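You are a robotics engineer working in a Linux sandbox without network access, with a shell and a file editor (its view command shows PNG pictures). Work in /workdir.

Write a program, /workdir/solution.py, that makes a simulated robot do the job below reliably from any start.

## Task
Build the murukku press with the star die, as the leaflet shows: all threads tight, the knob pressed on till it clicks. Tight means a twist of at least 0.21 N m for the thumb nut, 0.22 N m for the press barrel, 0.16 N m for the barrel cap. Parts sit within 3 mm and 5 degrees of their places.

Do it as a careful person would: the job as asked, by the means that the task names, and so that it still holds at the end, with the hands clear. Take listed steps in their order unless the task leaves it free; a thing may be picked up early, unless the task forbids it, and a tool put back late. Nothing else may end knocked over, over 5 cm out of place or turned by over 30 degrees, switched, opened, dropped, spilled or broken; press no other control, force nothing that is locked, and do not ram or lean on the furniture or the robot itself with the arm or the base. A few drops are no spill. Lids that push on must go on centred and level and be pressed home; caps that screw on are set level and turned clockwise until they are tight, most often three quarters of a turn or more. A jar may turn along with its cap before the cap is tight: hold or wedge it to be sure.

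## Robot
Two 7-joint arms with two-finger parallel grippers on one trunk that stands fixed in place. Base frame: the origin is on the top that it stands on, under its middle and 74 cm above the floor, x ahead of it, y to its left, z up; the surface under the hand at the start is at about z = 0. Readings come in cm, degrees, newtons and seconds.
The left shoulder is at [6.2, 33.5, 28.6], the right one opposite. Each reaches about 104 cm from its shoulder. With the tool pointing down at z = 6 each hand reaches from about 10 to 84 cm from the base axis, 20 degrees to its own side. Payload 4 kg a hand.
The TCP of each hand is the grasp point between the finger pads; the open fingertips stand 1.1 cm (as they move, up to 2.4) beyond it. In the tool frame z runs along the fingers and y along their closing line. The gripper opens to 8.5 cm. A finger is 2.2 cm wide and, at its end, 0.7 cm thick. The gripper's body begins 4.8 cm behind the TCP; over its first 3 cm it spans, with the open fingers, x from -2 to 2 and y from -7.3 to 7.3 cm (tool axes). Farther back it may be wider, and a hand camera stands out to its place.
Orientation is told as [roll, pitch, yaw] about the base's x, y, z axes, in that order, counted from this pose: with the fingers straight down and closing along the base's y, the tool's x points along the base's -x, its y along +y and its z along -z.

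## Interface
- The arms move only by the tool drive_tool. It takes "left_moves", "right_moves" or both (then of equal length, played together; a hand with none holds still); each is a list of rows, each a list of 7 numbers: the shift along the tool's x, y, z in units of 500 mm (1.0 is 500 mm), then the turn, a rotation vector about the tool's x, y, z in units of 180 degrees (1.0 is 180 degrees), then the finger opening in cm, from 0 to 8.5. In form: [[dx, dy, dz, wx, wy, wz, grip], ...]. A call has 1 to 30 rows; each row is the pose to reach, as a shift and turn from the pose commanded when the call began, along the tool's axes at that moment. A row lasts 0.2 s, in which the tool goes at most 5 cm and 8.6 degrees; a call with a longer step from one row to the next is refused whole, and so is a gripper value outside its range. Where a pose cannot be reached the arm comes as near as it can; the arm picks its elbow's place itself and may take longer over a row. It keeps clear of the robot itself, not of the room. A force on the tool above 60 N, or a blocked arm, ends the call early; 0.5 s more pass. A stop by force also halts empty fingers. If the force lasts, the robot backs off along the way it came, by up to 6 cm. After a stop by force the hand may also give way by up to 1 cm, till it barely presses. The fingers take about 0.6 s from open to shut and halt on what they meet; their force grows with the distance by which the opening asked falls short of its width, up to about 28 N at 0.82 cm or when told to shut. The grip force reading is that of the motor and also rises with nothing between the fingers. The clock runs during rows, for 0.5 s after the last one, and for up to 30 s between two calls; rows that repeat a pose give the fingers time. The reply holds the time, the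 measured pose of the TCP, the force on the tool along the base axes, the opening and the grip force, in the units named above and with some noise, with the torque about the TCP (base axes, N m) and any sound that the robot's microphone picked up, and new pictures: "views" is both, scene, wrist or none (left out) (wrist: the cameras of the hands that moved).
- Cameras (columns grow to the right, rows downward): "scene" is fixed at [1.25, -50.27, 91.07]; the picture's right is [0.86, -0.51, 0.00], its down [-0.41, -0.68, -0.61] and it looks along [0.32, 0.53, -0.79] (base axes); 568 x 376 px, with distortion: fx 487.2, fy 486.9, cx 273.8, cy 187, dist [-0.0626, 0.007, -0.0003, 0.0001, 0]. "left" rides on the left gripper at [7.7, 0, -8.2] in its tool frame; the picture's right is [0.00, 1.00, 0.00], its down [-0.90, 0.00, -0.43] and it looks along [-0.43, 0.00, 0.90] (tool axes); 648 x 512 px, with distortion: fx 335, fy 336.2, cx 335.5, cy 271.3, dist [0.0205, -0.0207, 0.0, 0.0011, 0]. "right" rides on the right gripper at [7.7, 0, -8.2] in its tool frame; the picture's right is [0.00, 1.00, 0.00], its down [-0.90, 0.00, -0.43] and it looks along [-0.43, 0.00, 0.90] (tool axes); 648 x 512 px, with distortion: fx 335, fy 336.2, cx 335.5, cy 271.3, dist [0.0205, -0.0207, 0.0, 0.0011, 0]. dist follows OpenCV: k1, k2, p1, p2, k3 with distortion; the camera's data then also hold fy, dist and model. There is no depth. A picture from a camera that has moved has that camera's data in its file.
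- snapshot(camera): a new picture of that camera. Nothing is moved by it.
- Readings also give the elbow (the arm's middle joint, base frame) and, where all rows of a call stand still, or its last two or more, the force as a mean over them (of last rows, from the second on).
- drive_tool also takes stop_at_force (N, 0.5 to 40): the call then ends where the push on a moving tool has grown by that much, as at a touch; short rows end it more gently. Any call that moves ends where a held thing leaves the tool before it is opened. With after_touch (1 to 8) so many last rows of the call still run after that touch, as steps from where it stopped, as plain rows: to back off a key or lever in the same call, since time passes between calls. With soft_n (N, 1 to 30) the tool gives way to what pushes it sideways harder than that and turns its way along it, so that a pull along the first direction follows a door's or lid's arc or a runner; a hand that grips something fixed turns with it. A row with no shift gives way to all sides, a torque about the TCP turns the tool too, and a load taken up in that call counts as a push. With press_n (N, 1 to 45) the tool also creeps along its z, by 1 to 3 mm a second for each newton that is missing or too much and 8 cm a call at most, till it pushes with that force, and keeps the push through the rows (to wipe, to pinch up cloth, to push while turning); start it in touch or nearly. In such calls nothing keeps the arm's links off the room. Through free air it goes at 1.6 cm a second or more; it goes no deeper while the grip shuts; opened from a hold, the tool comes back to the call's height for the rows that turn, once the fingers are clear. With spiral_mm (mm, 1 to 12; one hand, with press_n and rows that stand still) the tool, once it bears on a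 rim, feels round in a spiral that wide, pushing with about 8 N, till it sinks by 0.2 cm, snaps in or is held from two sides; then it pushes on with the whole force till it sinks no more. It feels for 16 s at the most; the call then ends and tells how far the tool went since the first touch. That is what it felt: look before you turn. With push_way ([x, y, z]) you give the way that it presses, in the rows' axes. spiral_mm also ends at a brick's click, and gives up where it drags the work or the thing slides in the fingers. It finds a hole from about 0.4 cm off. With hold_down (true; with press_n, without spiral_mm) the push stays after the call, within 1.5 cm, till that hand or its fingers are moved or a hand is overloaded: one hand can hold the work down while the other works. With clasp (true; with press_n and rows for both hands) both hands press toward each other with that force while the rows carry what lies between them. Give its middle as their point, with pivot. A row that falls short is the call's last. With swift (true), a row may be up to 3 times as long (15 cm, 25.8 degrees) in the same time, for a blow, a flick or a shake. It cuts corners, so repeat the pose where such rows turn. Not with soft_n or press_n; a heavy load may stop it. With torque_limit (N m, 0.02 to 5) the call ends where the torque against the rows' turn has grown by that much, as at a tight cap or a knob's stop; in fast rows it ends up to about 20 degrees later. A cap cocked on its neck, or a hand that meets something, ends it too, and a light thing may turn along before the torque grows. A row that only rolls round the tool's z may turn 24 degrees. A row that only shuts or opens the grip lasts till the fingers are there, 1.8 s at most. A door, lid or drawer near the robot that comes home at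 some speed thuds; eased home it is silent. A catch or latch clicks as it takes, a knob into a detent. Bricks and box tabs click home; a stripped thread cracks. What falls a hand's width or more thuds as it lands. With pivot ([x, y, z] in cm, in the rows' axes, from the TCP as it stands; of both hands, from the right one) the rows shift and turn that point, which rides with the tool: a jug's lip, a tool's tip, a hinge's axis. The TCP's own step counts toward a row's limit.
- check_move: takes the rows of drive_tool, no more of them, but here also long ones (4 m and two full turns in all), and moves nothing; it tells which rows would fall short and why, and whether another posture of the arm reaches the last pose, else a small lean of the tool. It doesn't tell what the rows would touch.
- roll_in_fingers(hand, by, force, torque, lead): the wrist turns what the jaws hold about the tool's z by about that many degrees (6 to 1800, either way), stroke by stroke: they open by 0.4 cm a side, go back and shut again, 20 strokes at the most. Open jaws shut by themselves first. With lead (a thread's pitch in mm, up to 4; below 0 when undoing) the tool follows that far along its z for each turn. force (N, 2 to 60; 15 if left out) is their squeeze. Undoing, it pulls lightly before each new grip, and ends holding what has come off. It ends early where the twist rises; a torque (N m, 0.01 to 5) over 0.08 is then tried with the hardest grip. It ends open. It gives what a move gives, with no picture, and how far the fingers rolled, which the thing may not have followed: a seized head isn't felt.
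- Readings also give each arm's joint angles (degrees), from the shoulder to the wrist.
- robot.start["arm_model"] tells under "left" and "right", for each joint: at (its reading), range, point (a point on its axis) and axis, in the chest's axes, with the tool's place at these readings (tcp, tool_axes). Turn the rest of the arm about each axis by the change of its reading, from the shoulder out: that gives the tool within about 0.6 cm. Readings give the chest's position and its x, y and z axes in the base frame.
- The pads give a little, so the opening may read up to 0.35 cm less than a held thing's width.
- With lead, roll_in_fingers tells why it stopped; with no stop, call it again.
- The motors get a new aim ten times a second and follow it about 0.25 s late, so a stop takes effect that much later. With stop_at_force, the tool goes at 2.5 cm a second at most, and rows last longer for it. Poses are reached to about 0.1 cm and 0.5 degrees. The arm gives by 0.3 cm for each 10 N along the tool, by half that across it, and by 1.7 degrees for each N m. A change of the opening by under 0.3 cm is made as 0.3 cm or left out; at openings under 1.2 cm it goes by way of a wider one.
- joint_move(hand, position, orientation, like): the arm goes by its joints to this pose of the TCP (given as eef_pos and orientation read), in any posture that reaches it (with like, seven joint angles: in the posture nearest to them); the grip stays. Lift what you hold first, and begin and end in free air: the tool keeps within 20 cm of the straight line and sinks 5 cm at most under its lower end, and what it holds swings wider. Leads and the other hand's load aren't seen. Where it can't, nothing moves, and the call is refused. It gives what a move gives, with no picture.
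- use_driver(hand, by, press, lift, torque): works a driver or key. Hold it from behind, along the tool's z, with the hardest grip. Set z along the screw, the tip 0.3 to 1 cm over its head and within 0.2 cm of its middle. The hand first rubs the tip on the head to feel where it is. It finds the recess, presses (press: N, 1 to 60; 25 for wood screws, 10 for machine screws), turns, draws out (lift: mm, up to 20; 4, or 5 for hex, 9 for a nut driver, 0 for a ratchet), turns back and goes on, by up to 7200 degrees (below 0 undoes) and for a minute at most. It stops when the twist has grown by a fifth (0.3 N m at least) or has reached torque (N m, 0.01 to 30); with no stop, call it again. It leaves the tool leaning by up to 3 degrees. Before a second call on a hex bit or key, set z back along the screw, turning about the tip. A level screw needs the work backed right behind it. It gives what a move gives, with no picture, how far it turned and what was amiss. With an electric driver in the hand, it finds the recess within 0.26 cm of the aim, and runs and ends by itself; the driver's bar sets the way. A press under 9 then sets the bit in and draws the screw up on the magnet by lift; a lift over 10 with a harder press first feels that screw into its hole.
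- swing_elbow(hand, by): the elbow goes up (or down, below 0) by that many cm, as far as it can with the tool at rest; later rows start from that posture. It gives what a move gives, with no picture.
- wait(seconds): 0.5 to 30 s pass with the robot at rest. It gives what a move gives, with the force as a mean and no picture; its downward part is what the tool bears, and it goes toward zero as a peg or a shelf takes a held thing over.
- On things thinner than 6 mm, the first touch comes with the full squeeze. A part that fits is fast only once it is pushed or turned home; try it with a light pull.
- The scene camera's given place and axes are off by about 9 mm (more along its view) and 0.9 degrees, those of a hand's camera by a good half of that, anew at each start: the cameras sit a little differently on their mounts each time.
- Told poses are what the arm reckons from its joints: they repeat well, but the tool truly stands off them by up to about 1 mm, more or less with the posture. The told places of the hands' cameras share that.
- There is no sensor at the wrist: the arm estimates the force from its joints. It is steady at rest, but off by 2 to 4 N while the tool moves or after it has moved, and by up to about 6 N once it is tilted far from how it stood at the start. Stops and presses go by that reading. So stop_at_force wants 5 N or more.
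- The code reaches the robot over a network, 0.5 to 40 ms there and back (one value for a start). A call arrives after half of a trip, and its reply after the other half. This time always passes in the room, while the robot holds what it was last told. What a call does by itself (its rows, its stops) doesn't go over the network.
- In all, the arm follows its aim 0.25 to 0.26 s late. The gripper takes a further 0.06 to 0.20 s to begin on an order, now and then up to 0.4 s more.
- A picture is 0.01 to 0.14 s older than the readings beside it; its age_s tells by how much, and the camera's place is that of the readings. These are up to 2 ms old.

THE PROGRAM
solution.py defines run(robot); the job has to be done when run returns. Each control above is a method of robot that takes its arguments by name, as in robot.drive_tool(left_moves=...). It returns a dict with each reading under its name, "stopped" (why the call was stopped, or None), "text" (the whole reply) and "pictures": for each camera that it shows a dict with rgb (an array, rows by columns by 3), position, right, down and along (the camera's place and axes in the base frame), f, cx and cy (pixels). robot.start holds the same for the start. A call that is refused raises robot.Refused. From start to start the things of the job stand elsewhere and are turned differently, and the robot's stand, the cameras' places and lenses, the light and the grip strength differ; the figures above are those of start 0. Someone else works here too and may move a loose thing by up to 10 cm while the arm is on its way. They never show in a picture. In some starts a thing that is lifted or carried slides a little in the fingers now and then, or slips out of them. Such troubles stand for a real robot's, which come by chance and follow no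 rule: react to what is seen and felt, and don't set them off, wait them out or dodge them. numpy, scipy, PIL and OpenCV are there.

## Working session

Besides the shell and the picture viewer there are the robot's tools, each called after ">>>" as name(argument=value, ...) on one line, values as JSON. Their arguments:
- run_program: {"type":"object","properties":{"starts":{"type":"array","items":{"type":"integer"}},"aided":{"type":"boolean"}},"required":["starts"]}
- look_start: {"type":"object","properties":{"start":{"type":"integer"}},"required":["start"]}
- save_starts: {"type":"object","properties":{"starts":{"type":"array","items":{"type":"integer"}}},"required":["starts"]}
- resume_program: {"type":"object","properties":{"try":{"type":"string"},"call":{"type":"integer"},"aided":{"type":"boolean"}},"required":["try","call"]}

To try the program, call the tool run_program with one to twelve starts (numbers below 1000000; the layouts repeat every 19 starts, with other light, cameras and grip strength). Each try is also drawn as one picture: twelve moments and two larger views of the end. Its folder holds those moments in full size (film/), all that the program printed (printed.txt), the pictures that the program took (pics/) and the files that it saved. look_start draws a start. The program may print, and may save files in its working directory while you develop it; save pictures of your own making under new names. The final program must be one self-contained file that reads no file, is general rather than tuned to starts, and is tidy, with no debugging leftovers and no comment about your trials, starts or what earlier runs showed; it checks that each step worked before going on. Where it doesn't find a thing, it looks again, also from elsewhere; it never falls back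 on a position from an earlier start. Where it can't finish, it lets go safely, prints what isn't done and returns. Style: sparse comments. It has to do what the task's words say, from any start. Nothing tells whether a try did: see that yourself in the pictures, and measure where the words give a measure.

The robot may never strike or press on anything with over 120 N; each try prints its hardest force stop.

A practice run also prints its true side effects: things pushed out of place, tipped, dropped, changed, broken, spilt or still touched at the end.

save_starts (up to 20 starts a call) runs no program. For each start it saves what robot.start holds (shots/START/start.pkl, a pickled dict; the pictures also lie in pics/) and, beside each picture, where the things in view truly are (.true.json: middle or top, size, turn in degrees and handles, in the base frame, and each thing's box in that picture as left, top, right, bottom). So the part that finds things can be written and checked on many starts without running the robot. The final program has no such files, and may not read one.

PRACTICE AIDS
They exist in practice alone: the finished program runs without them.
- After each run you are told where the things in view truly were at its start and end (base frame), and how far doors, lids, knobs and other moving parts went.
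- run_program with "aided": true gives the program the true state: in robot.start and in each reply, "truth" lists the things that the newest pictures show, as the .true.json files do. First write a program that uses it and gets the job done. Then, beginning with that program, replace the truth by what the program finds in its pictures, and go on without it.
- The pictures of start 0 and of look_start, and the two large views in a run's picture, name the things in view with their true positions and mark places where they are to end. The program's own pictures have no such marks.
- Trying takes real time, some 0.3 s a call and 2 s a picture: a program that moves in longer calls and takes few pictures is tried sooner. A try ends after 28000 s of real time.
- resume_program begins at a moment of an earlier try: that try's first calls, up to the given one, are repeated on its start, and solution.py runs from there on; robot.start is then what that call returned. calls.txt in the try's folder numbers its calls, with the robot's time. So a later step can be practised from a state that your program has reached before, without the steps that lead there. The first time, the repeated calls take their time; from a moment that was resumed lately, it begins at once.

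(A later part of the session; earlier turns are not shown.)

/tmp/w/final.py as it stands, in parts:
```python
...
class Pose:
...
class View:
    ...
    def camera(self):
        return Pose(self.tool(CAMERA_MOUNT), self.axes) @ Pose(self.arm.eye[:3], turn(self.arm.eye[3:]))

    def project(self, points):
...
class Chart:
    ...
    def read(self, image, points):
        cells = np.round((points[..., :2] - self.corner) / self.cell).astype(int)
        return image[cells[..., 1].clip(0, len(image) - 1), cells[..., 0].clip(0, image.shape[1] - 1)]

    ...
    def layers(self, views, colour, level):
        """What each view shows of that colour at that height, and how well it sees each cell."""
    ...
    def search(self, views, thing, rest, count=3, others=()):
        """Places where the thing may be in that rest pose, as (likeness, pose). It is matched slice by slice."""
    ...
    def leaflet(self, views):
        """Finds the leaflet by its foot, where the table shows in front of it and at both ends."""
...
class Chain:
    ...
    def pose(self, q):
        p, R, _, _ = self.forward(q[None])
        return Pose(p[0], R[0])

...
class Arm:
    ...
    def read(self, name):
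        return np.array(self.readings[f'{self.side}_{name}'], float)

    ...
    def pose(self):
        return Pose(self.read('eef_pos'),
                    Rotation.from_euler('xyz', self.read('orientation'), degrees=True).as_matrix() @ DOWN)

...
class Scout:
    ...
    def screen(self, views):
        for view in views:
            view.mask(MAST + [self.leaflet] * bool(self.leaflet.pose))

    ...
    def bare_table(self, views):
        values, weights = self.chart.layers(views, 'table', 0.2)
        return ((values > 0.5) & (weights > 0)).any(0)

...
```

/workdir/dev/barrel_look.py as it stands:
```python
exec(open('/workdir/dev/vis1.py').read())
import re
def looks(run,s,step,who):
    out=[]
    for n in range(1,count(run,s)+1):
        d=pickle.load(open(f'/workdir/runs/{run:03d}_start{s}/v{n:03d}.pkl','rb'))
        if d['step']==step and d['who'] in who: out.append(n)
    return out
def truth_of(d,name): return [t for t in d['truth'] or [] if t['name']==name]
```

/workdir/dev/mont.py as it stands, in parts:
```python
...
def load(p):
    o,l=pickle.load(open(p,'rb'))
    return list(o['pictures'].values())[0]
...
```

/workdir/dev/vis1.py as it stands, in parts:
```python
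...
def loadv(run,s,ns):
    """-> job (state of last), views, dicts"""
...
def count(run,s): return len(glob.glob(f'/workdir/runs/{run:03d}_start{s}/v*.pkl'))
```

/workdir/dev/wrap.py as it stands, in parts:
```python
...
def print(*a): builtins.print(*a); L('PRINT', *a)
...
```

View /workdir/my/a.jpg

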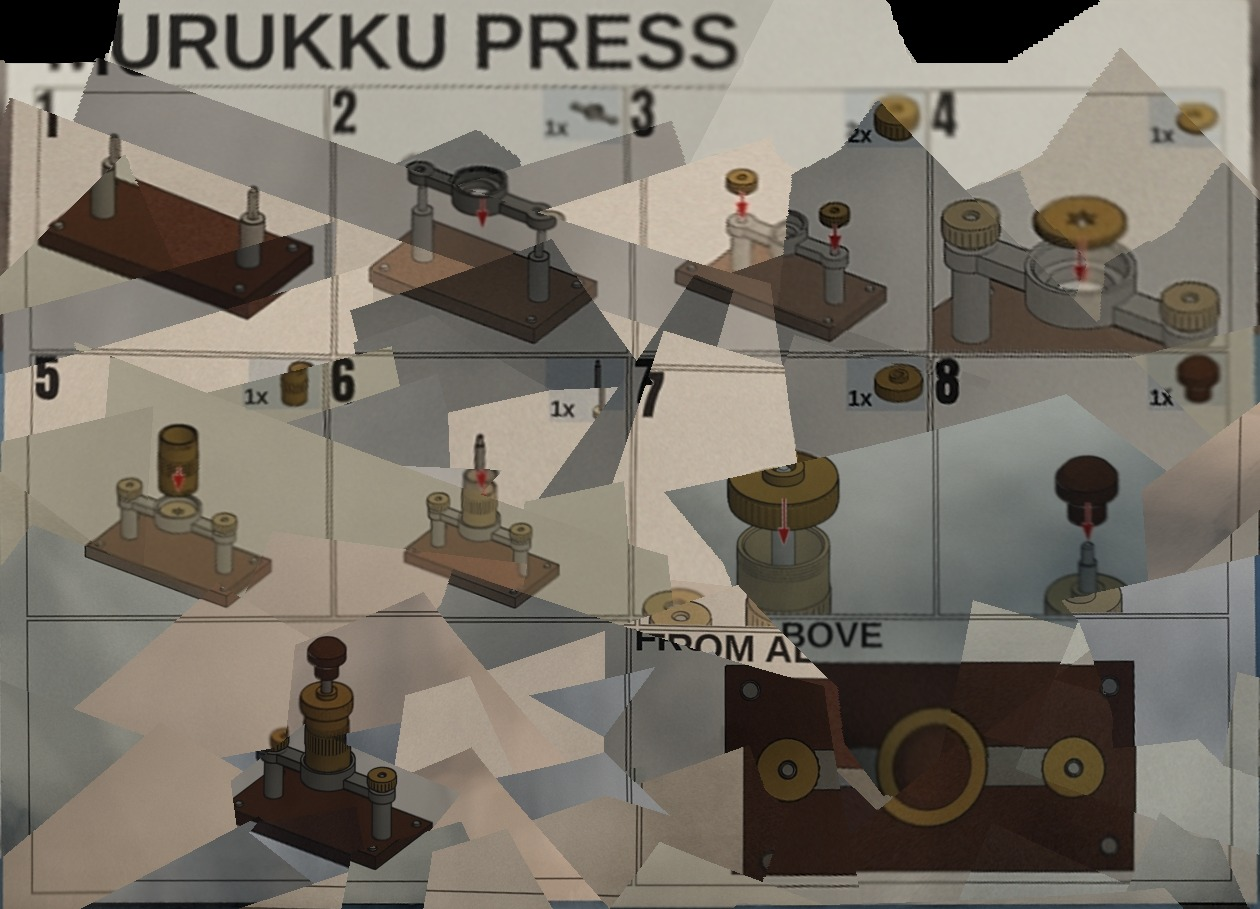

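```bash
cd /workdir; for s in 38 39 40 55 41 45 46 47 48 53 54; do echo "--- $s"; awk '/^===== plunger/{f=1} /^===== cap/{f=0} f' runs/015_start$s/log.txt | awk '/^look.*lower/{g=1} g' | grep -E "stop_at_force': 7|spiral|roll_|^lower|^confirm|^look.*confirm" | sed -E "s/\[ *-?[0-9]+( +-?[0-9]+){6}\]//" | cut -c1-150;  awk '/^===== cap/{f=1} /^===== knob/{f=0} f' runs/015_start$s/log.txt | grep -E "stop_at_force': 7|spiral|^lower" | head -2 | sed -E "s/\[ *-?[0-9]+( +-?[0-9]+){6}\]//" | cut -c1-150; done; grep -n "right_moves\|left_moves" runs/015_start38/calls.txt | tail -3; head -5 runs/015_start38/calls.txt
```

```text
--- 38
  t921.7 r1116 r drive {'stop_at_force': 7} [39.02 -9.91 18.32] [-0.2  0.1 74.8] F [-1.3  1.7  0.5] g 1.19  stopped in row 30 (right hand): the force 
lower base moved [-0.04 -0.   -0.  ] bottom [39.02 -9.97  7.63] seat [38.93 -9.94  7.6 ]
look 45 confirm [([39.0, -10.0, 13.7], 0)]
confirm plunger [ 38.92 -10.02   7.72] 0.4 0.69
  t979.3 r1191 l drive {'stop_at_force': 7} [39.06 -9.94 16.52] [  0.2   0.  134.4] F [-1.5 -0.7 -0.4] g 5.69   
lower base moved [0.1  0.01 0.  ] bottom [39.06 -9.94 14.45] seat [39.07 -9.93 14.8 ]
--- 39
  t968.6 r1232 r drive {'stop_at_force': 7} [28.96 20.16 18.36] [  0.3   0.1 119.5] F [ 1.4 -2.1  5.8] g 1.2   
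lower base moved [-0.04  0.07  0.  ] bottom [28.95 20.18  7.59] seat [28.95 20.17  7.6 ]
look 40 confirm [([29.0, 20.0, 13.7], 0)]
confirm plunger [28.84 20.17  7.6 ] 0.5 0.76
  t1011.0 r1293 r drive {'stop_at_force': 7} [28.98 20.05 16.68] [ -0.2  -0.6 -90.5] F [ 1.7 -0.7 -1.9] g 5.68   
lower base moved [-0.03 -0.   -0.  ] bottom [28.97 20.02 14.45] seat [28.97 20.09 14.8 ]
--- 40
  t1729.8 r1949 r drive {'stop_at_force': 7} [39.   20.08 18.31] [  0.1   0.3 -59.4] F [-1.3 -0.5  5.1] g 1.19   
lower base moved [ 0.04  0.03 -0.  ] bottom [39.   20.1   7.55] seat [39.   20.05  7.6 ]
look 70 confirm [([39.0, 20.1, 13.7], 0)]
confirm plunger [38.97 20.11  7.65] 0.0 0.84
  t1767.6 r1988 r drive {'stop_at_force': 7} [38.97 20.01 16.5 ] [  0.3   0.  -75. ] F [-0.9 -0.8 -0.3] g 5.67   
lower base moved [ 0.03  0.03 -0.  ] bottom [38.96 20.05 14.41] seat [38.98 20.05 14.8 ]
--- 55
  t925.0 r1113 l drive {'stop_at_force': 7} [24.02  5.06 18.33] [  0.1   0.  119.8] F [-1.8  0.9 -0.2] g 1.21  stopped in row 30 (left hand): the forc
lower base moved [ 0.03 -0.04  0.  ] bottom [23.98  5.05  7.65] seat [23.96  5.05  7.6 ]
look 43 confirm [([24.0, 5.1, 13.7], 0)]
confirm plunger [23.96  4.99  7.68] 0.1 0.53
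  t960.9 r1168 l drive {'stop_at_force': 7} [23.99  5.07 16.6 ] [  0.1  -0.1 150.4] F [-0.5 -1.6 -2.1] g 5.64   
lower base moved [ 0.02 -0.04  0.  ] bottom [23.98  5.04 14.45] seat [23.96  5.05 14.8 ]
--- 41
  t992.7 r1234 r drive {'stop_at_force': 7} [ 39.09 -10.09  18.28] [  -0.2    0.5 -120. ] F [-2.1  1.3  2.1] g 1.2  stopped in row 30 (right hand): th
lower base moved [ 0.05 -0.02  0.  ] bottom [39.13 -9.99  7.71] seat [ 39.06 -10.03   7.6 ]
look 48 confirm [([39.0, -10.0, 13.7], 0)]
confirm plunger [ 39.09 -10.04   7.68] 0.1 0.61
  t1031.1 r1285 r drive {'stop_at_force': 7} [ 39.06 -10.05  16.91] [  -0.6   -0.1 -134.7] F [-2.3  1.  -0.1] g 5.68  stopped in row 30 (right hand): 
lower base moved [ 0.02 -0.04  0.  ] bottom [ 39.03 -10.04  14.8 ] seat [ 39.04 -10.06  14.8 ]
--- 45
  t919.8 r1118 r drive {'stop_at_force': 7} [ 38.89 -10.08  18.25] [  0.2   0.3 -45.2] F [-0.5 -0.1  1.3] g 1.19  stopped in row 30 (right hand): the 
lower base moved [-0.07  0.07 -0.  ] bottom [ 38.9  -10.05   7.55] seat [ 38.88 -10.01   7.6 ]
look 42 confirm [([39.0, -10.1, 13.7], 0)]
confirm plunger [ 38.84 -10.02   7.69] 0.3 0.78
  t956.9 r1169 r drive {'stop_at_force': 7} [ 38.87 -10.04  16.86] [  0.   0. -75.] F [ 1.1 -1.7 -1.8] g 5.67  stopped in row 30 (right hand): the for
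lower base moved [-0.04  0.05  0.  ] bottom [ 38.91 -10.02  14.74] seat [ 38.9  -10.03  14.8 ]
--- 46
  t914.9 r1106 r drive {'stop_at_force': 7} [ 28.92 -10.09  18.33] [ 0.2  0.  75.2] F [ 2.2 -0.5  1.5] g 1.17  stopped in row 30 (right hand): the for
lower base moved [-0.03 -0.02 -0.  ] bottom [ 28.92 -10.01   7.62] seat [ 28.93 -10.05   7.6 ]
look 37 confirm [([28.9, -10.0, 13.7], 0)]
confirm plunger [ 28.87 -10.05   7.64] 0.2 0.77
  t960.5 r1174 r drive {'stop_at_force': 7} [ 28.95 -10.09  16.89] [   0.    -0.1 -105. ] F [ 3.   0.5 -1.8] g 5.66  stopped in row 30 (right hand): t
lower base moved [-0.02 -0.03  0.  ] bottom [ 28.93 -10.08  14.78] seat [ 28.95 -10.07  14.8 ]
--- 47
  t1012.4 r1210 r drive {'stop_at_force': 7} [29.   19.99 18.24] [  0.    0.  150.3] F [-1.6  1.1  3.8] g 1.21   
lower base moved [-0.   -0.01  0.  ] bottom [29.   20.    7.57] seat [28.97 19.97  7.6 ]
look 48 confirm [([29.1, 20.0, 13.7], 0)]
confirm plunger [28.96 19.95  7.47] 0.3 0.57
  t1052.9 r1267 r drive {'stop_at_force': 7} [28.92 19.91 16.88] [  -0.2   -0.5 -105.1] F [-0.2  0.5 -3.8] g 5.68  stopped in row 30 (right hand): the
lower base moved [-0.04 -0.01  0.  ] bottom [28.93 19.95 14.78] seat [28.93 19.97 14.8 ]
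--- 48
  t1116.0 r1411 r drive {'stop_at_force': 7} [ 34.02 -15.07  18.28] [  0.    0.1 164.9] F [-0.5 -0.5  3.4] g 1.2  stopped in row 30 (right hand): the 
lower base moved [-0.03 -0.03  0.  ] bottom [ 33.99 -15.12   7.57] seat [ 33.98 -15.08   7.6 ]
look 37 confirm [([34.0, -15.1, 13.7], 0)]
confirm plunger [ 34.02 -15.13   7.59] 0.3 0.69
  t1199.8 r1502 r drive {'stop_at_force': 7} [ 33.97 -15.02  16.9 ] [   0.     0.1 -105.1] F [-0.6 -0.5  3.3] g 5.67  stopped in row 30 (right hand): 
lower base moved [ 0.01  0.02 -0.  ] bottom [ 33.99 -15.03  14.74] seat [ 34.02 -15.03  14.8 ]
--- 53
  t846.3 r1045 r drive {'stop_at_force': 7} [35.01 -4.02 18.31] [  0.3   0.1 165.5] F [-2.2  0.1  1. ] g 1.19  stopped in row 30 (right hand): the for
lower base moved [ 0.04  0.04 -0.  ] bottom [35.01 -4.06  7.66] seat [35.06 -3.99  7.6 ]
look 37 confirm [([35.0, -4.1, 13.7], 0)]
confirm plunger [35.1  -4.06  7.57] 0.3 0.75
  t894.2 r1099 l drive {'stop_at_force': 7} [19.25 -9.6   2.3 ] [  -0.1  -20.1 -119.4] F [ 2.2  1.1 -1.9] g 5.69  stopped in row 11 (left hand): the f
  t931.8 r1153 l drive {'stop_at_force': 7} [35.02 -4.01 16.88] [   0.     0.  -179.7] F [-0.2 -1.1 -3.3] g 5.65  stopped in row 30 (left hand): the f
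--- 54
  t969.2 r1191 l drive {'stop_at_force': 7} [23.92 10.06 18.32] [   0.1   -0.1 -164.7] F [-0.7 -0.5  2.2] g 1.15  stopped in row 30 (left hand): the f
lower base moved [0.03 0.03 0.  ] bottom [23.93 10.05  7.61] seat [24.02 10.04  7.6 ]
look 42 confirm [([23.9, 10.0, 13.7], 0)]
confirm plunger [24.   10.08  7.64] 0.1 0.66
  t1011.0 r1250 l drive {'stop_at_force': 7} [24.01 10.02 16.85] [ -0.1  -0.3 150.4] F [-0.8 -2.7 -2.4] g 5.69  stopped in row 30 (left hand): the for
lower base moved [0.02 0.01 0.  ] bottom [23.99 10.04 14.78] seat [24.01 10.02 14.8 ]
1 4.0 s joint_move
2 5.0 s wait
3 5.0 s snapshot
4 10.6 s joint_move
5 11.6 s wait
```

```bash
cd /workdir; awk '/^===== barrel/{f=1} f' runs/015_start56/log.txt | sed -E "s/\[ *-?[0-9]+( +-?[0-9]+){6}\]//" | cut -c1-200 | head -60; grep -c . runs/015_start56/log.txt; grep -E "^PRINT" runs/015_start*/log.txt | cut -c6-120 | sort | uniq -c
```

```text
===== barrel
  t2369.0 r2593 r joint  [ 43.05 -17.77  31.29] [   0.5   -0.5 -172.6] F [-0.4  0.8 -1.1] g 8.5   
  t2371.2 r2594 r joint  [ 37.   -33.07  48.09] [   0.     0.3 -179.9] F [ 0.4 -0.6 -0.7] g 8.5   
  t2373.5 r2595 l joint  [41.25 46.48 39.66] [  -0.8    0.1 -151.2] F [ 1.5 -1.9  0. ] g 8.5   
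  t2375.8 r2597 l joint  [46.28 20.2  30.47] [ -1.5   0.4 177.8] F [ 0.8 -3.1  0.1] g 8.5   
  t2378.2 r2598 l joint  [30.71 -4.12 21.01] [ -1.2   0.4 146.5] F [ 1.5 -1.3  0.9] g 8.5   
  t2381.3 r2600 l joint  [  2.19 -11.78  11.84] [  0.    0.  115.3] F [ 1.5 -1.6  1.3] g 8.5   
look 54 fetch [([2.1, -11.7, 2.4], 90)]
still_there True [  2.18 -11.59   2.43] 90 0.63
  t2384.6 r2603 l drive  [  2.19 -11.59   9.85] [ -0.1   0.  115.8] F [ 1.4 -1.6  2.7] g 6.83   
  t2387.7 r2605 l drive {'stop_at_force': 10} [  2.19 -11.55   3.86] [ -0.1   0.  115.8] F [ 1.7 -3.4  0.3] g 6.83   
look 55 pick [([2.1, -11.7, 2.4], 90)]
still_there True [  2.13 -11.51   2.43] 90 0.58
  t2390.9 r2608 l drive  [  2.17 -11.56   3.89] [ -0.1   0.  115.8] F [ 1.  -1.7  1.9] g 4.79   
  t2392.1 r2609 l drive  [  2.13 -11.57   7.41] [ -0.1   0.  115.8] F [ 1.9 -4.  -4. ] g 4.79   
  t2395.5 r2613 l joint  [  2.12 -11.63  21.13] [ -0.1   0.  115.8] F [ 1.  -2.3 -1.1] g 4.79   
  t2401.1 r2618 l joint  [25.77  4.94 12.63] [26.6  6.3 98.7] F [ 1.8 -3.2 -1.9] g 4.79   
  t2406.7 r2624 l joint  [35.04 25.   10.1 ] [ 0.4 44.9 90.2] F [ 4.7 -2.6 -2.5] g 4.79   
  t2409.8 r2626 r joint  [40.52  3.64 34.62] [ -40.5    8.5 -159.1] F [ 0.1  0.7 -1.5] g 8.5   
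  t2411.6 r2628 r joint  [38.24 14.65 27.6 ] [ -50.4    5.7 -167.5] F [0.3 3.6 0.4] g 8.5   
  t2413.6 r2630 r joint  [34.94 17.41 15.64] [-44.7  -0.2 180. ] F [ 1.5  1.6 -0.5] g 8.5   
look 56 hand_over [([35.0, 23.9, 9.1], 135)]
hold barrel [ 0.05 -0.03  0.05] [-0.  -0.3 -0. ] 0.7
  t2416.0 r2632 r drive  [35.14 17.9  14.94] [-45.2  -0.4 180. ] F [-0.1  1.3  1.3] g 6.05   
  t2419.5 r2635 r drive {'stop_at_force': 10} [35.03 22.93  9.98] [ -45.1   -0.4 -180. ] F [0.1 1.4 0.7] g 6.05   
  t2421.2 r2637 r drive  [35.01 22.94 10.01] [ -45.1   -0.4 -179.9] F [0.1 0.8 0. ] g 4.79   
  t2422.1 r2638 l drive  [35.02 24.97 10.1 ] [ 0.3 44.9 90.1] F [ 4.3 -1.1  0.8] g 6.05   
  t2423.8 r2640 l drive  [35.02 30.72 15.79] [ 0.3 44.9 90.1] F [ 5.  -1.8 -1.4] g 6.05   
  t2424.8 r2641 l drive  [34.98 30.7  15.78] [ 0.3 44.9 90.1] F [ 3.4 -1.6  0. ] g 8.5   
  t2430.2 r2646 l joint  [34.79 48.16 29.23] [ 23.3  14.1 158. ] F [ 3.3 -1.4 -1.2] g 8.5   
  t2434.8 r2650 l joint  [21.52 59.88 47.99] [   0.2   -0.1 -120. ] F [ 2.6 -2.6  0.2] g 8.5   
  t2437.5 r2652 r joint  [35.   22.94 20.94] [ -45.2   -0.7 -179.9] F [ 0.7  3.2 -4.8] g 4.79   
  t2438.8 r2654 r joint  [34.7  22.58 20.98] [ -43.9    0.8 -176.8] F [-0.2  2.2 -1.1] g 0.0  stopped (right hand): the held thing left the tool; the commanded pose is now the measured one {'heard': '
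PRINT barrel: stopped (right hand): the held thing left the tool; the commanded pose is now the measured one
  t2440.2 r2654 r drive  [34.71 22.57 20.98] [ -43.9    0.8 -176.8] F [-0.2  2.  -1. ] g 5.81   {'heard': 'thud, thud'}
  t2441.9 r2656 r drive  [34.92 17.03 26.75] [ -43.9    0.9 -176.9] F [ 1.   2.  -0.3] g 5.81   
  t2443.1 r2656 r drive  [34.92 17.05 26.76] [ -43.9    0.9 -176.8] F [ 0.9  1.9 -0.2] g 8.5   
===== barrel
  t2445.6 r2658 r joint  [30.63 23.92 28.83] [ -20.2   21.6 -101.8] F [-0.1  0.7  0.8] g 8.5   
  t2448.1 r2659 r joint  [34.74 22.54 31.04] [  0.2   0.  -45. ] F [ 0.5 -1.2 -0.2] g 8.5   
look 57 peer [([34.4, 59.5, -71.6], 90)]
  t2454.6 r2664 r joint  [34.71 22.59 30.95] [   0.     0.  -135.1] F [-0.1  0.2  0.8] g 8.5   
look 58 peer [([34.4, 59.5, -71.6], 90)]
  t2461.0 r2668 r joint  [34.74 22.58 31.06] [ -0.2   0.1 134.9] F [ 0.7  0.7 -0.7] g 8.5   
look 59 peer [([34.4, 59.5, -71.6], 90)]
seek False None None None
  t2468.7 r2674 r joint  [44.97 -3.17 41.04] [  -0.3    0.1 -157.8] F [ 0.6  0.2 -0.3] g 8.5   
  t2474.1 r2676 r joint  [ 38.01 -26.07  45.02] [  0.1   0.3 -90.1] F [ 0.1  0.8 -0.7] g 8.5   
look 60 sweep [([34.4, 59.5, -71.6], 90)]
  t2480.7 r2681 r joint  [ 38.   -24.04  45.02] [   0.    0. -180.] F [-0.3  1.4  1.4] g 8.5   
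look 61 sweep [([34.4, 59.5, -71.6], 90)]
  t2487.7 r2686 r joint  [ 38.01 -16.03  45.02] [ 0.   0.2 90.3] F [-0.1  0.3  0.3] g 8.5   
look 62 sweep [([34.4, 59.5, -71.6], 90)]
  t2495.5 r2690 r joint  [ 36.97 -33.04  47.99] [  0.   -0.1 179.9] F [ 1.4  1.3 -0.6] g 8.5   
  t2498.2 r2692 l joint  [35.21 45.89 46.51] [  0.   -0.2 165. ] F [ 1.7 -2.6  0.8] g 8.5   
  t2500.9 r2693 l joint  [38.   25.95 45.03] [-0.1 -0.1 90. ] F [ 0.8 -1.7  0.4] g 8.5   
look 63 sweep [([34.4, 59.5, -71.6], 90)]
  t2507.4 r2698 l joint  [38.01 24.03 45.  ] [  0.    0.  179.8] F [ 0.4 -2.5  2. ] g 8.5   
look 64 sweep [([34.4, 59.5, -71.6], 90)]
  t2514.4 r2702 l joint  [38.   16.03 45.03] [ -0.2   0.1 -90. ] F [ 0.  -1.4  0.5] g 8.5   
488
      1 015_start38/log.txt:PRINT Stopped: the cap could not be fitted. Not fitted: cap, knob.
      6 015_start38/log.txt:PRINT cap: it does not come tight
      1 015_start38/log.txt:PRINT star die: it is not home
      1 015_start38/log.txt:PRINT thumb nut: it slipped from the fingers
      1 015_start39/log.txt:PRINT Stopped: the cap could not be fitted. Not fitted: cap, knob.
      6 015_start39/log.txt:PRINT cap: it does not come tight
      1 015_start40/log.txt:PRINT Stopped: the cap could not be fitted. Not fitted: cap, knob.
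      6 015_start40/log.txt:PRINT cap: it does not come tight
      1 015_start40/log.txt:PRINT plunger: it slipped from the fingers
      1 015_start40/log.txt:PRINT thumb nut: it does not come tight
      2 015_start40/log.txt:PRINT thumb nut: stopped (left hand): the held thing left the tool; the commanded pose is now t
      1 015_start41/log.txt:PRINT The press is built.
      1 015_start41/log.txt:PRINT barrel: it does not sit right in the fingers
      1 015_start41/log.txt:PRINT barrel: it is not home
      1 015_start45/log.txt:PRINT The press is built.
      1 015_start45/log.txt:PRINT plunger: stopped (right hand): the held thing left the tool; the commanded pose is now th
      1 015_start46/log.txt:PRINT The press is built.
      1 015_start47/log.txt:PRINT The press is built.
      1 015_start48/log.txt:PRINT The press is built.
      1 015_start48/log.txt:PRINT cap: it slipped from the fingers
      1 015_start53/log.txt:PRINT The press is built.
      1 015_start54/log.txt:PRINT The press is built.
      1 015_start55/log.txt:PRINT Stopped: the cap could not be fitted. Not fitted: cap, knob.
      6 015_start55/log.txt:PRINT cap: it does not come tight
      1 015_start56/log.txt:PRINT Stopped: the barrel could not be fitted. Not fitted: barrel, plunger, cap, knob.
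      1 015_start56/log.txt:PRINT barrel: it fell off
      3 015_start56/log.txt:PRINT barrel: it is not to be seen
      1 015_start56/log.txt:PRINT barrel: no hand can get at it
      1 015_start56/log.txt:PRINT barrel: stopped (right hand): the held thing left the tool; the commanded pose is now the
      3 015_start56/log.txt:PRINT thumb nut: it does not come tight
      1 015_start56/log.txt:PRINT thumb nut: stopped (left hand): the held thing left the tool; the commanded pose is now t
```

```bash
cd /workdir; cat > dev/slips.py <<'E'
import re,glob,sys
for f in sorted(sum([glob.glob(f'/workdir/runs/{r}_start*/log.txt') for r in sys.argv[1:]],[])):
    L=open(f).read().split('\n')
    for i,l in enumerate(L):
        if l.startswith('PRINT') and ('slipped' in l or 'left the tool' in l):
            mv=[x for x in L[:i] if x.startswith('  t')]
            last=mv[-1]; m=re.search(r"t([\d.]+) r\d+ (\w) (\w+).*?(\[[^\]]*\]) (\[[^\]]*\]) F",last)
            nx=next((x for x in L[i:] if x.startswith('look')),''); sk=next((x for x in L[i:] if x.startswith('seek')),'')
            print(f[14:-8],l[6:22],m.group(3),m.group(4),m.group(5),'->',nx[nx.find('['):],'|',sk)
E
python3 dev/slips.py 010 011 015; grep -c "^hold" runs/015_start*/log.txt | tr '\n' ' '
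```

```text
010_start3 yoke: stopped (r joint [32.24  4.33 13.67] [  0.1  -0.3 174.7] -> [('ess yoke', [31.3, 4.4, 1.1], 0)] | 
010_start3 yoke: it slipped drive [31.26  4.39  5.82] [ -0.1   0.  -39.4] -> [('ess yoke', [31.3, 4.5, 1.1], 0)] | 
011_start23 knob: stopped (l joint [ 22.53 -12.51  21.49] [-0.5 -0.2 -1.1] -> [([27.9, -17.5, 1.9], 67)] | seek True [ 27.86 -17.44   1.9 ] 70 0.77
011_start7 plunger: stopped joint [ 36.25 -31.97  19.9 ] [ -0.4   0.2 123.7] -> [([36.3, -32.1, 6.1], 0)] | seek True [ 36.25 -32.09   6.1 ] 0 0.83
015_start38 thumb nut: it sl drive [50.44 -2.26  6.27] [ -0.1  -0.2 120.3] -> [([39.0, -17.0, 8.1], 0), ([50.4, -2.2, 0.8], 0)] | seek True [50.36 -2.12  0.93] 7 0.89
015_start40 thumb nut: stopp joint [50.77 23.11  8.24] [  0.1   0.  103.3] -> [([47.6, 23.7, 0.8], 180), ([25.7, 52.6, 0.8], 0)] | seek True [47.63 23.62  0.8 ] 0 0.89
015_start40 thumb nut: stopp joint [47.36 23.63  6.27] [ 0.   0.2 15.4] -> [([47.6, 23.7, 0.8], 180), ([25.7, 52.6, 0.8], 0)] | seek True [47.52 23.68  0.8 ] 0 0.88
015_start40 plunger: it slip drive [25.61  4.17 14.28] [ -0.3   0.1 103.8] -> [([25.4, 4.6, 6.2], 5)] | seek True [25.69  4.12  6.1 ] 0 0.78
015_start45 plunger: stopped joint [ 35.32 -32.02  28.42] [ 0.   0.  92.3] -> [([35.5, -32.0, 6.1], 0)] | seek True [ 35.47 -32.02   6.1 ] 0 0.83
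015_start48 cap: it slipped  drive [ 47.54 -10.71   5.67] [  0.1  -0.1 165.4] -> [([47.7, -10.3, 1.1], 0)] | seek True [ 47.61 -10.4    1.08] 0 0.83
015_start56 thumb nut: stopp joint [47.07 12.78  7.88] [  0.1   0.  104.9] -> [([28.0, -4.0, 8.1], 0), ([51.7, 13.1, 0.8], 180)] | seek True [51.69 13.21  0.8 ] 0 0.86
015_start56 barrel: stopped  joint [34.7  22.58 20.98] [ -43.9    0.8 -176.8] -> [([34.4, 59.5, -71.6], 90)] | seek False None None None
runs/015_start38/log.txt:8 runs/015_start39/log.txt:9 runs/015_start40/log.txt:10 runs/015_start41/log.txt:10 runs/015_start45/log.txt:9 runs/015_start46/log.txt:10 runs/015_start47/log.txt:11 runs/015_start48/log.txt:9 runs/015_start53/log.txt:10 runs/015_start54/log.txt:10 runs/015_start55/log.txt:9 runs/015_start56/log.txt:7 
```

```bash
cd /workdir; awk '/^===== barrel/{f=1} /^===== plunger/{f=0} f' runs/015_start41/log.txt | sed -E "s/\[ *-?[0-9]+( +-?[0-9]+){6}\]//" | grep -v " joint " | cut -c1-190 | sed -n 14,90p
```

```text
  t688.7 r828 l drive  [44.02 13.07  9.86] [  46.4    0.  -180. ] F [-1.3 -1.3  0. ] g 4.81   
  t689.6 r829 r drive  [44.04 11.11 10.11] [ -0.2  45.2 -90.2] F [ 1.4  1.5 -0.1] g 6.05   
  t691.4 r831 r drive  [43.97  5.42 15.74] [ -0.2  45.2 -90.3] F [ 1.   2.9 -1.7] g 6.05   
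  t692.5 r832 r drive  [43.97  5.42 15.74] [ -0.2  45.2 -90.3] F [ 0.9  2.9 -1.7] g 8.51   
look 32 lower [([38.9, -9.9, 14.7], 1)]
hold barrel [-0.07 -0.08 -0.14] [ 0.4 -0.8  0. ] 0.85
  t723.3 r870 l drive  [ 39.06 -10.02  13.98] [  0.5   0.7 150. ] F [-0.6 -0.6 -2.8] g 4.81   
  t726.1 r875 l drive {'stop_at_force': 7} [ 39.07 -10.07  13.15] [  0.5   0.6 150. ] F [-0.3 -1.4 -1.1] g 4.81  stopped in row 10 (left hand): the force on the tool changed by as much as wa
lower base moved [ 0.06  0.   -0.  ] bottom [39.04 -9.99  8.15] seat [ 39.08 -10.01   8.2 ]
  t727.0 r876 l drive  [ 39.07 -10.08  13.16] [  0.5   0.7 150. ] F [-0.8 -1.4  1.8] g 5.75   
  t727.7 r877 l drive {'stop_at_force': 14} [ 39.09 -10.05  13.05] [  0.    0.  149.9] F [-1.7 -0.8  1.4] g 5.75   
  t777.8 r946 l roll_ {'by': 720, 'torque': 0.33, 'lead': 2.0} [38.89 -9.99 12.74] [  0.1   0.2 -30.4] F [-0.2  0.   0.5] g 7.15   {'fingers rolled': 720.0, 'strokes': 5}
  t778.5 r947 l drive  [38.89 -9.99 12.74] [  0.1   0.2 -30.4] F [-0.2  0.2  0.5] g 7.15   
  t779.2 r947 l drive {'stop_at_force': 14} [ 39.06 -10.03  12.96] [  0.1   0.3 -30.4] F [-1.3  0.5 -0.9] g 7.15   
  t819.8 r1009 l roll_ {'by': 720, 'torque': 0.33, 'lead': 2.0} [ 38.88 -10.    12.81] [ 0.3 -0.1 14. ] F [-0.5 -0.7  1.1] g 7.2  the twist at the wrist rose to the torque asked for {'finger
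  t820.5 r1009 l drive  [ 38.88 -10.    12.81] [ 0.3 -0.1 14. ] F [-0.4 -0.7  1.2] g 7.2   
  t821.2 r1010 l drive {'stop_at_force': 14} [39.11 -9.99 13.03] [-0.2  0.3 14. ] F [-0.6  0.   0.1] g 7.2   
  t832.9 r1028 l roll_ {'by': 720, 'torque': 0.33, 'lead': 2.0} [39.09 -9.94 12.99] [ 0.   0.4 14.6] F [-1.2  0.   0.6] g 7.08  the twist at the wrist rose to the torque asked for {'strokes'
  t834.6 r1030 l drive  [39.15 -9.87 21.27] [ 0.   0.4 14.6] F [ 0.2 -0.8 -0.9] g 7.08   
  t835.9 r1031 l drive  [39.15 -9.87 21.24] [ 0.   0.4 14.6] F [ 0.3 -0.8 -0.8] g 8.51   
look 33 confirm [([39.0, -10.0, 11.3], 0)]
confirm barrel [ 39.   -10.18   7.71] 1.3 0.39
PRINT barrel: it is not home
===== barrel
look 34 peer [([39.0, -10.0, 11.3], 0)]
look 35 peer [([39.0, -10.0, 11.3], 0)]
look 36 peer [([39.0, -10.0, 11.3], 0)]
seek True [39.01 -9.91 10.95] 1 0.84
look 37 fetch [([39.0, -10.0, 11.3], 0)]
still_there True [39.02 -9.88 10.95] 1 0.68
  t871.0 r1072 l drive  [38.87 -9.92 18.38] [   0.     1.3 -164.5] F [-0.9 -1.  -1.2] g 6.83   
  t874.1 r1075 l drive {'stop_at_force': 10} [38.97 -9.88 12.33] [  -0.1    1.2 -164.5] F [ 0.  -0.5  1.6] g 6.83   
look 38 pick [([39.0, -10.0, 11.3], 0)]
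still_there True [39.1  -9.85 10.95] 1 0.56
  t877.2 r1080 l drive  [39.   -9.94 12.33] [   0.2    1.2 -164.5] F [-0.7 -1.7  1. ] g 4.71   
  t878.3 r1083 l drive  [38.91 -9.98 13.92] [  -0.1    1.  -164.4] F [  3.2 -11.4 -30.6] g 4.71   
look 39 lower [([39.0, -10.0, 11.3], 0)]
hold barrel [ 0.46 -0.02 -1.1 ] [ 0.5 -4.7  0.7] 0.35
PRINT barrel: it does not sit right in the fingers
  t885.8 r1101 l drive  [ 31.02 -15.33  14.9 ] [  4.9   1.8 172. ] F [-0.2 -0.1  0.3] g 5.84   
  t887.5 r1102 l drive  [ 31.03 -14.57  22.91] [  4.3   3.  172.5] F [-0.8  0.6 -0.8] g 5.84   
  t888.6 r1103 l drive  [ 31.06 -14.58  22.91] [  4.2   3.  172.5] F [-1.   0.7 -0.6] g 8.51   
===== barrel
look 40 peer [([39.0, -10.0, 11.4], 0)]
look 41 peer [([39.0, -10.0, 11.4], 0)]
look 42 peer [([39.0, -10.0, 11.4], 0)]
seek True [38.96 -9.92 11.08] 1 0.8
look 43 reach_seat [([39.0, -10.0, 11.4], 0)]
  t935.1 r1157 r drive  [38.97 -9.99 15.92] [  -0.2    0.2 -149.9] F [-1.2  1.   0.7] g 8.51   
  t936.9 r1158 r drive {'stop_at_force': 14} [ 39.03 -10.02  13.05] [   0.1   -0.1 -149.9] F [-1.4  0.1  1.6] g 8.51   
  t950.5 r1183 r roll_ {'by': 720, 'torque': 0.33, 'lead': 2.0} [ 39.   -10.09  13.05] [   0.    -0.1 -125.9] F [0.2 0.7 0.1] g 7.15  the twist at the wrist rose to the torque asked for {'fi
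  t951.2 r1183 r drive  [ 39.   -10.09  13.05] [   0.    -0.1 -125.9] F [0.2 0.7 0.1] g 7.15   
  t951.9 r1184 r drive {'stop_at_force': 14} [39.04 -9.99 13.04] [   0.    -0.1 -125.8] F [-0.1  0.6 -0.4] g 7.15   
  t963.5 r1202 r roll_ {'by': 720, 'torque': 0.33, 'lead': 2.0} [39.09 -9.98 13.02] [   0.1   -0.1 -126. ] F [-0.6  0.7  0. ] g 7.15  the twist at the wrist rose to the torque asked for {'st
  t965.3 r1204 r drive  [39.01 -9.99 21.3 ] [   0.1    0.  -126. ] F [-1.2  1.2 -1.5] g 7.15   
  t966.2 r1205 r drive  [ 39.03 -10.    21.2 ] [   0.1    0.  -126. ] F [-1.2  0.8 -0.9] g 8.51   
look 44 confirm [([39.0, -10.0, 11.3], 0)]
confirm barrel [ 39.02 -10.02   7.68] 0.2 0.73
```

```bash
cd /workdir; grep -E "^(look|seek|still|hold|lower|PRINT|confirm)" runs/015_start56/log.txt | sed -n 22,90p | cut -c1-120; cat > /tmp/w/n1.py <<'E'
exec(open('/workdir/dev/barrel_look.py').read())
ims=[]
for s,ns in ((56,(21,22,23,24,25,26,27,28)),(40,(18,19,20,21,22,23,24,25))):
    for n in ns:
        j,vs,ds=loadv(15,s,n); d=ds[0]; ts=truth_of(d,'thumb nut'); v=vs[0]
        t=min(ts,key=lambda t:np.linalg.norm(np.array(t['centre'])-v.tool.p)+50*(t['tilt']!=180)*(d['who']=='peer'))
        dist=np.linalg.norm(np.array(t['centre'])-v.camera.p); h=int(335*2.6/dist)
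        c=v.project(np.array([t['centre']]))[0].astype(int); im=cv2.copyMakeBorder(v.picture['rgb'][...,::-1],h,h,h,h,0)[c[1]:c[1]+2*h,c[0]:c[0]+2*h]
        im=cv2.resize(im,(300,300),interpolation=cv2.INTER_CUBIC); cv2.putText(im,f"{s}/{n} {d['who']} {t['tilt']}",(5,20),0,0.6,(0,0,255),2); ims.append(im)
cv2.imwrite('/workdir/my/a.jpg',np.vstack([np.hstack(ims[k:k+4]) for k in range(0,16,4)]),[1,92])
E
export OMP_NUM_THREADS=1 OPENBLAS_NUM_THREADS=1; python3 /tmp/w/n1.py
```

```text
look 17 fetch [([19.6, 6.1, 0.8], 0), ([47.1, 18.1, 0.8], 0)]
still_there True [19.6   6.18  0.79] 0 0.9
look 18 pick [([15.9, -3.2, 0.8], 0), ([47.1, 18.1, 0.8], 0)]
still_there False None None None
look 19 peer [([15.9, -3.2, 0.8], 0), ([47.1, 18.1, 0.8], 0)]
look 20 peer [([15.9, -3.2, 0.8], 0), ([47.1, 18.1, 0.8], 0)]
look 21 peer [([15.9, -3.2, 0.8], 0), ([47.1, 18.1, 0.8], 0)]
seek True [15.89 -3.11  0.8 ] 0 0.91
look 22 fetch [([15.9, -3.2, 0.8], 0), ([47.1, 18.1, 0.8], 0)]
still_there True [15.87 -3.2   0.8 ] 0 0.79
look 23 pick [([15.9, -3.2, 0.8], 0), ([47.1, 18.1, 0.8], 0)]
still_there True [15.9  -3.19  0.8 ] 0 0.87
look 24 lower [([28.0, -4.0, 12.1], 0), ([47.1, 18.1, 0.8], 0)]
hold thumb nut [-0.05 -0.04  0.08] [-0.2 -0.1 -0. ] 0.77
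lower base moved [-0.02  0.03  0.  ] bottom [27.97 -3.93  7.99] seat [28.03 -3.92  8.05]
look 25 confirm [([28.0, -4.0, 8.1], 0), ([47.1, 18.1, 0.8], 0)]
confirm thumb nut [28.02 -4.    7.24] 0.5 0.64
look 26 fetch [([28.0, -4.0, 8.1], 0), ([47.1, 18.1, 0.8], 0)]
still_there True [47.1  18.14  0.8 ] 0 0.86
look 27 pick [([28.0, -4.0, 8.1], 0), ([47.1, 18.1, 0.8], 0)]
still_there True [47.09 18.19  0.8 ] 0 0.83
PRINT thumb nut: stopped (left hand): the held thing left the tool; the commanded pose is now the measured one
look 28 peer [([28.0, -4.0, 8.1], 0), ([51.7, 13.1, 0.8], 180)]
look 29 peer [([28.0, -4.0, 8.1], 0), ([51.7, 13.1, 0.8], 180)]
look 30 peer [([28.0, -4.0, 8.1], 0), ([51.7, 13.1, 0.8], 180)]
seek True [51.69 13.21  0.8 ] 0 0.86
look 31 fetch [([28.0, -4.0, 8.1], 0), ([51.7, 13.1, 0.8], 180)]
still_there True [51.6  13.29  0.8 ] 0 0.64
look 32 pick [([28.0, -4.0, 8.1], 0), ([51.7, 13.1, 0.8], 180)]
still_there True [51.49 13.34  0.8 ] 0 0.43
look 33 lower [([28.0, -4.0, 8.1], 0), ([41.8, -4.0, 12.2], 180)]
hold thumb nut [-0.28 -0.03  0.57] [-0.   0.4  0. ] 0.62
lower base moved [-0.08  0.03  0.  ] bottom [41.94 -3.91  7.69] seat [41.97 -3.91  8.05]
PRINT thumb nut: it does not come tight
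look 34 peer [([28.0, -4.0, 8.1], 0), ([42.0, -4.0, 8.1], 180)]
look 35 peer [([28.0, -4.0, 8.1], 0), ([42.0, -4.0, 8.1], 180)]
look 36 peer [([28.0, -4.0, 8.1], 0), ([42.0, -4.0, 8.1], 180)]
seek True [42.04 -3.91  8.33] 1 0.68
look 37 reach_seat [([28.0, -4.0, 8.1], 0), ([42.0, -4.0, 8.1], 180)]
PRINT thumb nut: it does not come tight
look 38 peer [([28.0, -4.0, 8.1], 0), ([41.9, -4.0, 8.1], 180)]
look 39 peer [([28.0, -4.0, 8.1], 0), ([41.9, -4.0, 8.1], 180)]
look 40 peer [([28.0, -4.0, 8.1], 0), ([41.9, -4.0, 8.1], 180)]
seek True [41.97 -3.97  8.31] 1 0.69
look 41 reach_seat [([28.0, -4.0, 8.1], 0), ([41.9, -4.0, 8.1], 180)]
PRINT thumb nut: it does not come tight
look 42 peer [([28.0, -4.0, 8.1], 0), ([42.0, -4.1, 8.1], 180)]
look 43 peer [([28.0, -4.0, 8.1], 0), ([42.0, -4.1, 8.1], 180)]
look 44 peer [([28.0, -4.0, 8.1], 0), ([42.0, -4.1, 8.1], 180)]
seek True [42.06 -3.99  8.24] 179 0.74
look 45 fetch [([28.0, -4.0, 8.1], 0), ([42.0, -4.1, 8.1], 180)]
still_there True [42.   -3.92  8.24] 179 0.83
look 46 pick [([28.0, -4.0, 8.1], 0), ([42.0, -4.1, 8.1], 180)]
still_there True [41.97 -3.93  8.24] 179 0.68
look 47 hand_over [([28.0, -4.0, 8.1], 0), ([43.9, 24.1, 14.9], 91)]
hold thumb nut [-0.13 -0.01  0.14] [-0.3 -1.3 -0.1] 0.65
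look 48 lower [([28.0, -4.0, 8.1], 0), ([42.0, -3.9, 12.1], 1)]
hold thumb nut [-0.1  -0.05  0.09] [-0.2  0.6  0. ] 0.85
lower base moved [-0.06  0.    0.  ] bottom [41.95 -3.91  7.98] seat [41.99 -3.93  8.05]
look 49 confirm [([28.0, -4.0, 8.1], 0), ([42.0, -4.0, 8.1], 0)]
confirm thumb nut [42.02 -3.99  7.32] 0.0 0.67
look 50 fetch [([59.7, -16.1, 2.9], 0)]
still_there True [ 59.76 -16.06   2.86] 0 0.74
look 51 pick [([59.7, -16.1, 2.9], 0)]
still_there True [ 59.74 -16.08   2.86] 0 0.78
look 52 lower [([35.1, -3.9, 11.1], 2)]
hold star die [ 0.02 -0.05 -0.05] [ 1.2  0.1 -0. ] 0.86
lower base moved [-0.05 -0.04  0.  ] bottom [35.14 -3.84  8.27] seat [35.06 -3.96  8.3 ]
look 53 confirm [([35.1, -4.1, 7.4], 0)]
```

View /workdir/my/a.jpg

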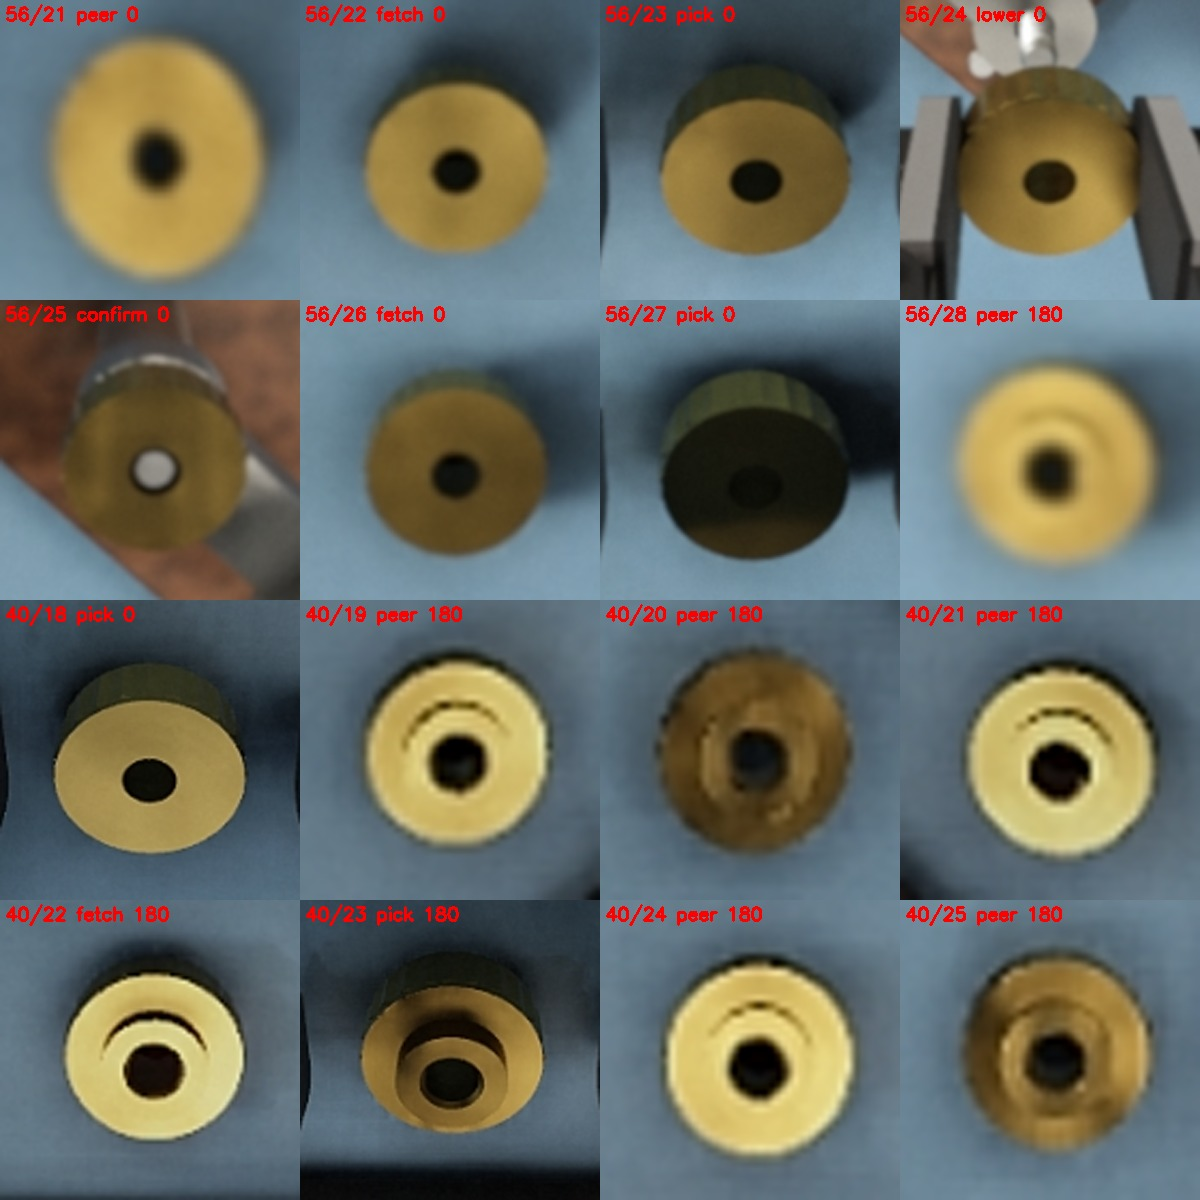

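```bash
cd /workdir; cat > /tmp/w/t1.py <<'E'
exec(open('/workdir/dev/barrel_look.py').read())
ims=[]
for s in (38,39,40,41,45,46,47,48,53,54,55,56):
    j,vs,ds=loadv(15,s,range(1,13)); 
    last=pickle.load(open(f'/workdir/runs/015_start{s}/v013.pkl','rb')); j.leaflet.pose=Pose(*last['things'][1]); j.screen(vs)
    b=j.bare_table(vs); seen=(j.chart.layers(vs,'table',0.2)[1]>0).any(0)
    im=np.dstack([b*255,seen*120,seen*120]).astype(np.uint8); c=((j.stand.pose.p[:2]-j.chart.corner)/j.chart.cell).astype(int); cv2.circle(im,tuple(c.tolist()),5,(0,0,255),-1)
    for x in (0,50):
        for y in (-50,0,50): cv2.circle(im,tuple(((np.array([x,y])-j.chart.corner)/j.chart.cell).astype(int).tolist()),2,(255,255,255),-1)
    ims.append(np.rot90(im[::-1],1).copy())
    # moved things
    prev=None
    for n in range(1,count(15,s)+1):
        d=pickle.load(open(f'/workdir/runs/015_start{s}/v{n:03d}.pkl','rb')); cur={}
        for t in d['truth']: cur.setdefault(t['name'],[]).append(np.array(t['centre']))
        if prev:
            for k in cur:
                for p in cur[k]:
                    if k in prev and len(prev[k])==len(cur[k]):
                        q=min(prev[k],key=lambda q:np.linalg.norm(q-p))
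                        if 1.5<np.linalg.norm(q-p)<12 and abs(q[2]-p[2])<0.3 and p[2]<6.5 and d['who'] in('fetch','pick','sweep','survey','lower','confirm'): print(s,n,d['who'],'step',d['step'],k,q,p)
        prev={**(prev or {}),**cur}
cv2.imwrite('/workdir/my/a.jpg',np.vstack([np.hstack(ims[k:k+4]) for k in range(0,12,4)]))
E
export OMP_NUM_THREADS=1 OPENBLAS_NUM_THREADS=1; python3 /tmp/w/t1.py
```

```text
54 39 pick step 5 barrel cap [34.9 -6.9  1.1] [35.4  0.4  1.1]
55 14 pick step 0 press yoke [ 5.1 14.4  1.1] [ 9.6 11.   1. ]
56 18 pick step 1 thumb nut [19.6  6.1  0.8] [15.9 -3.2  0.8]
```

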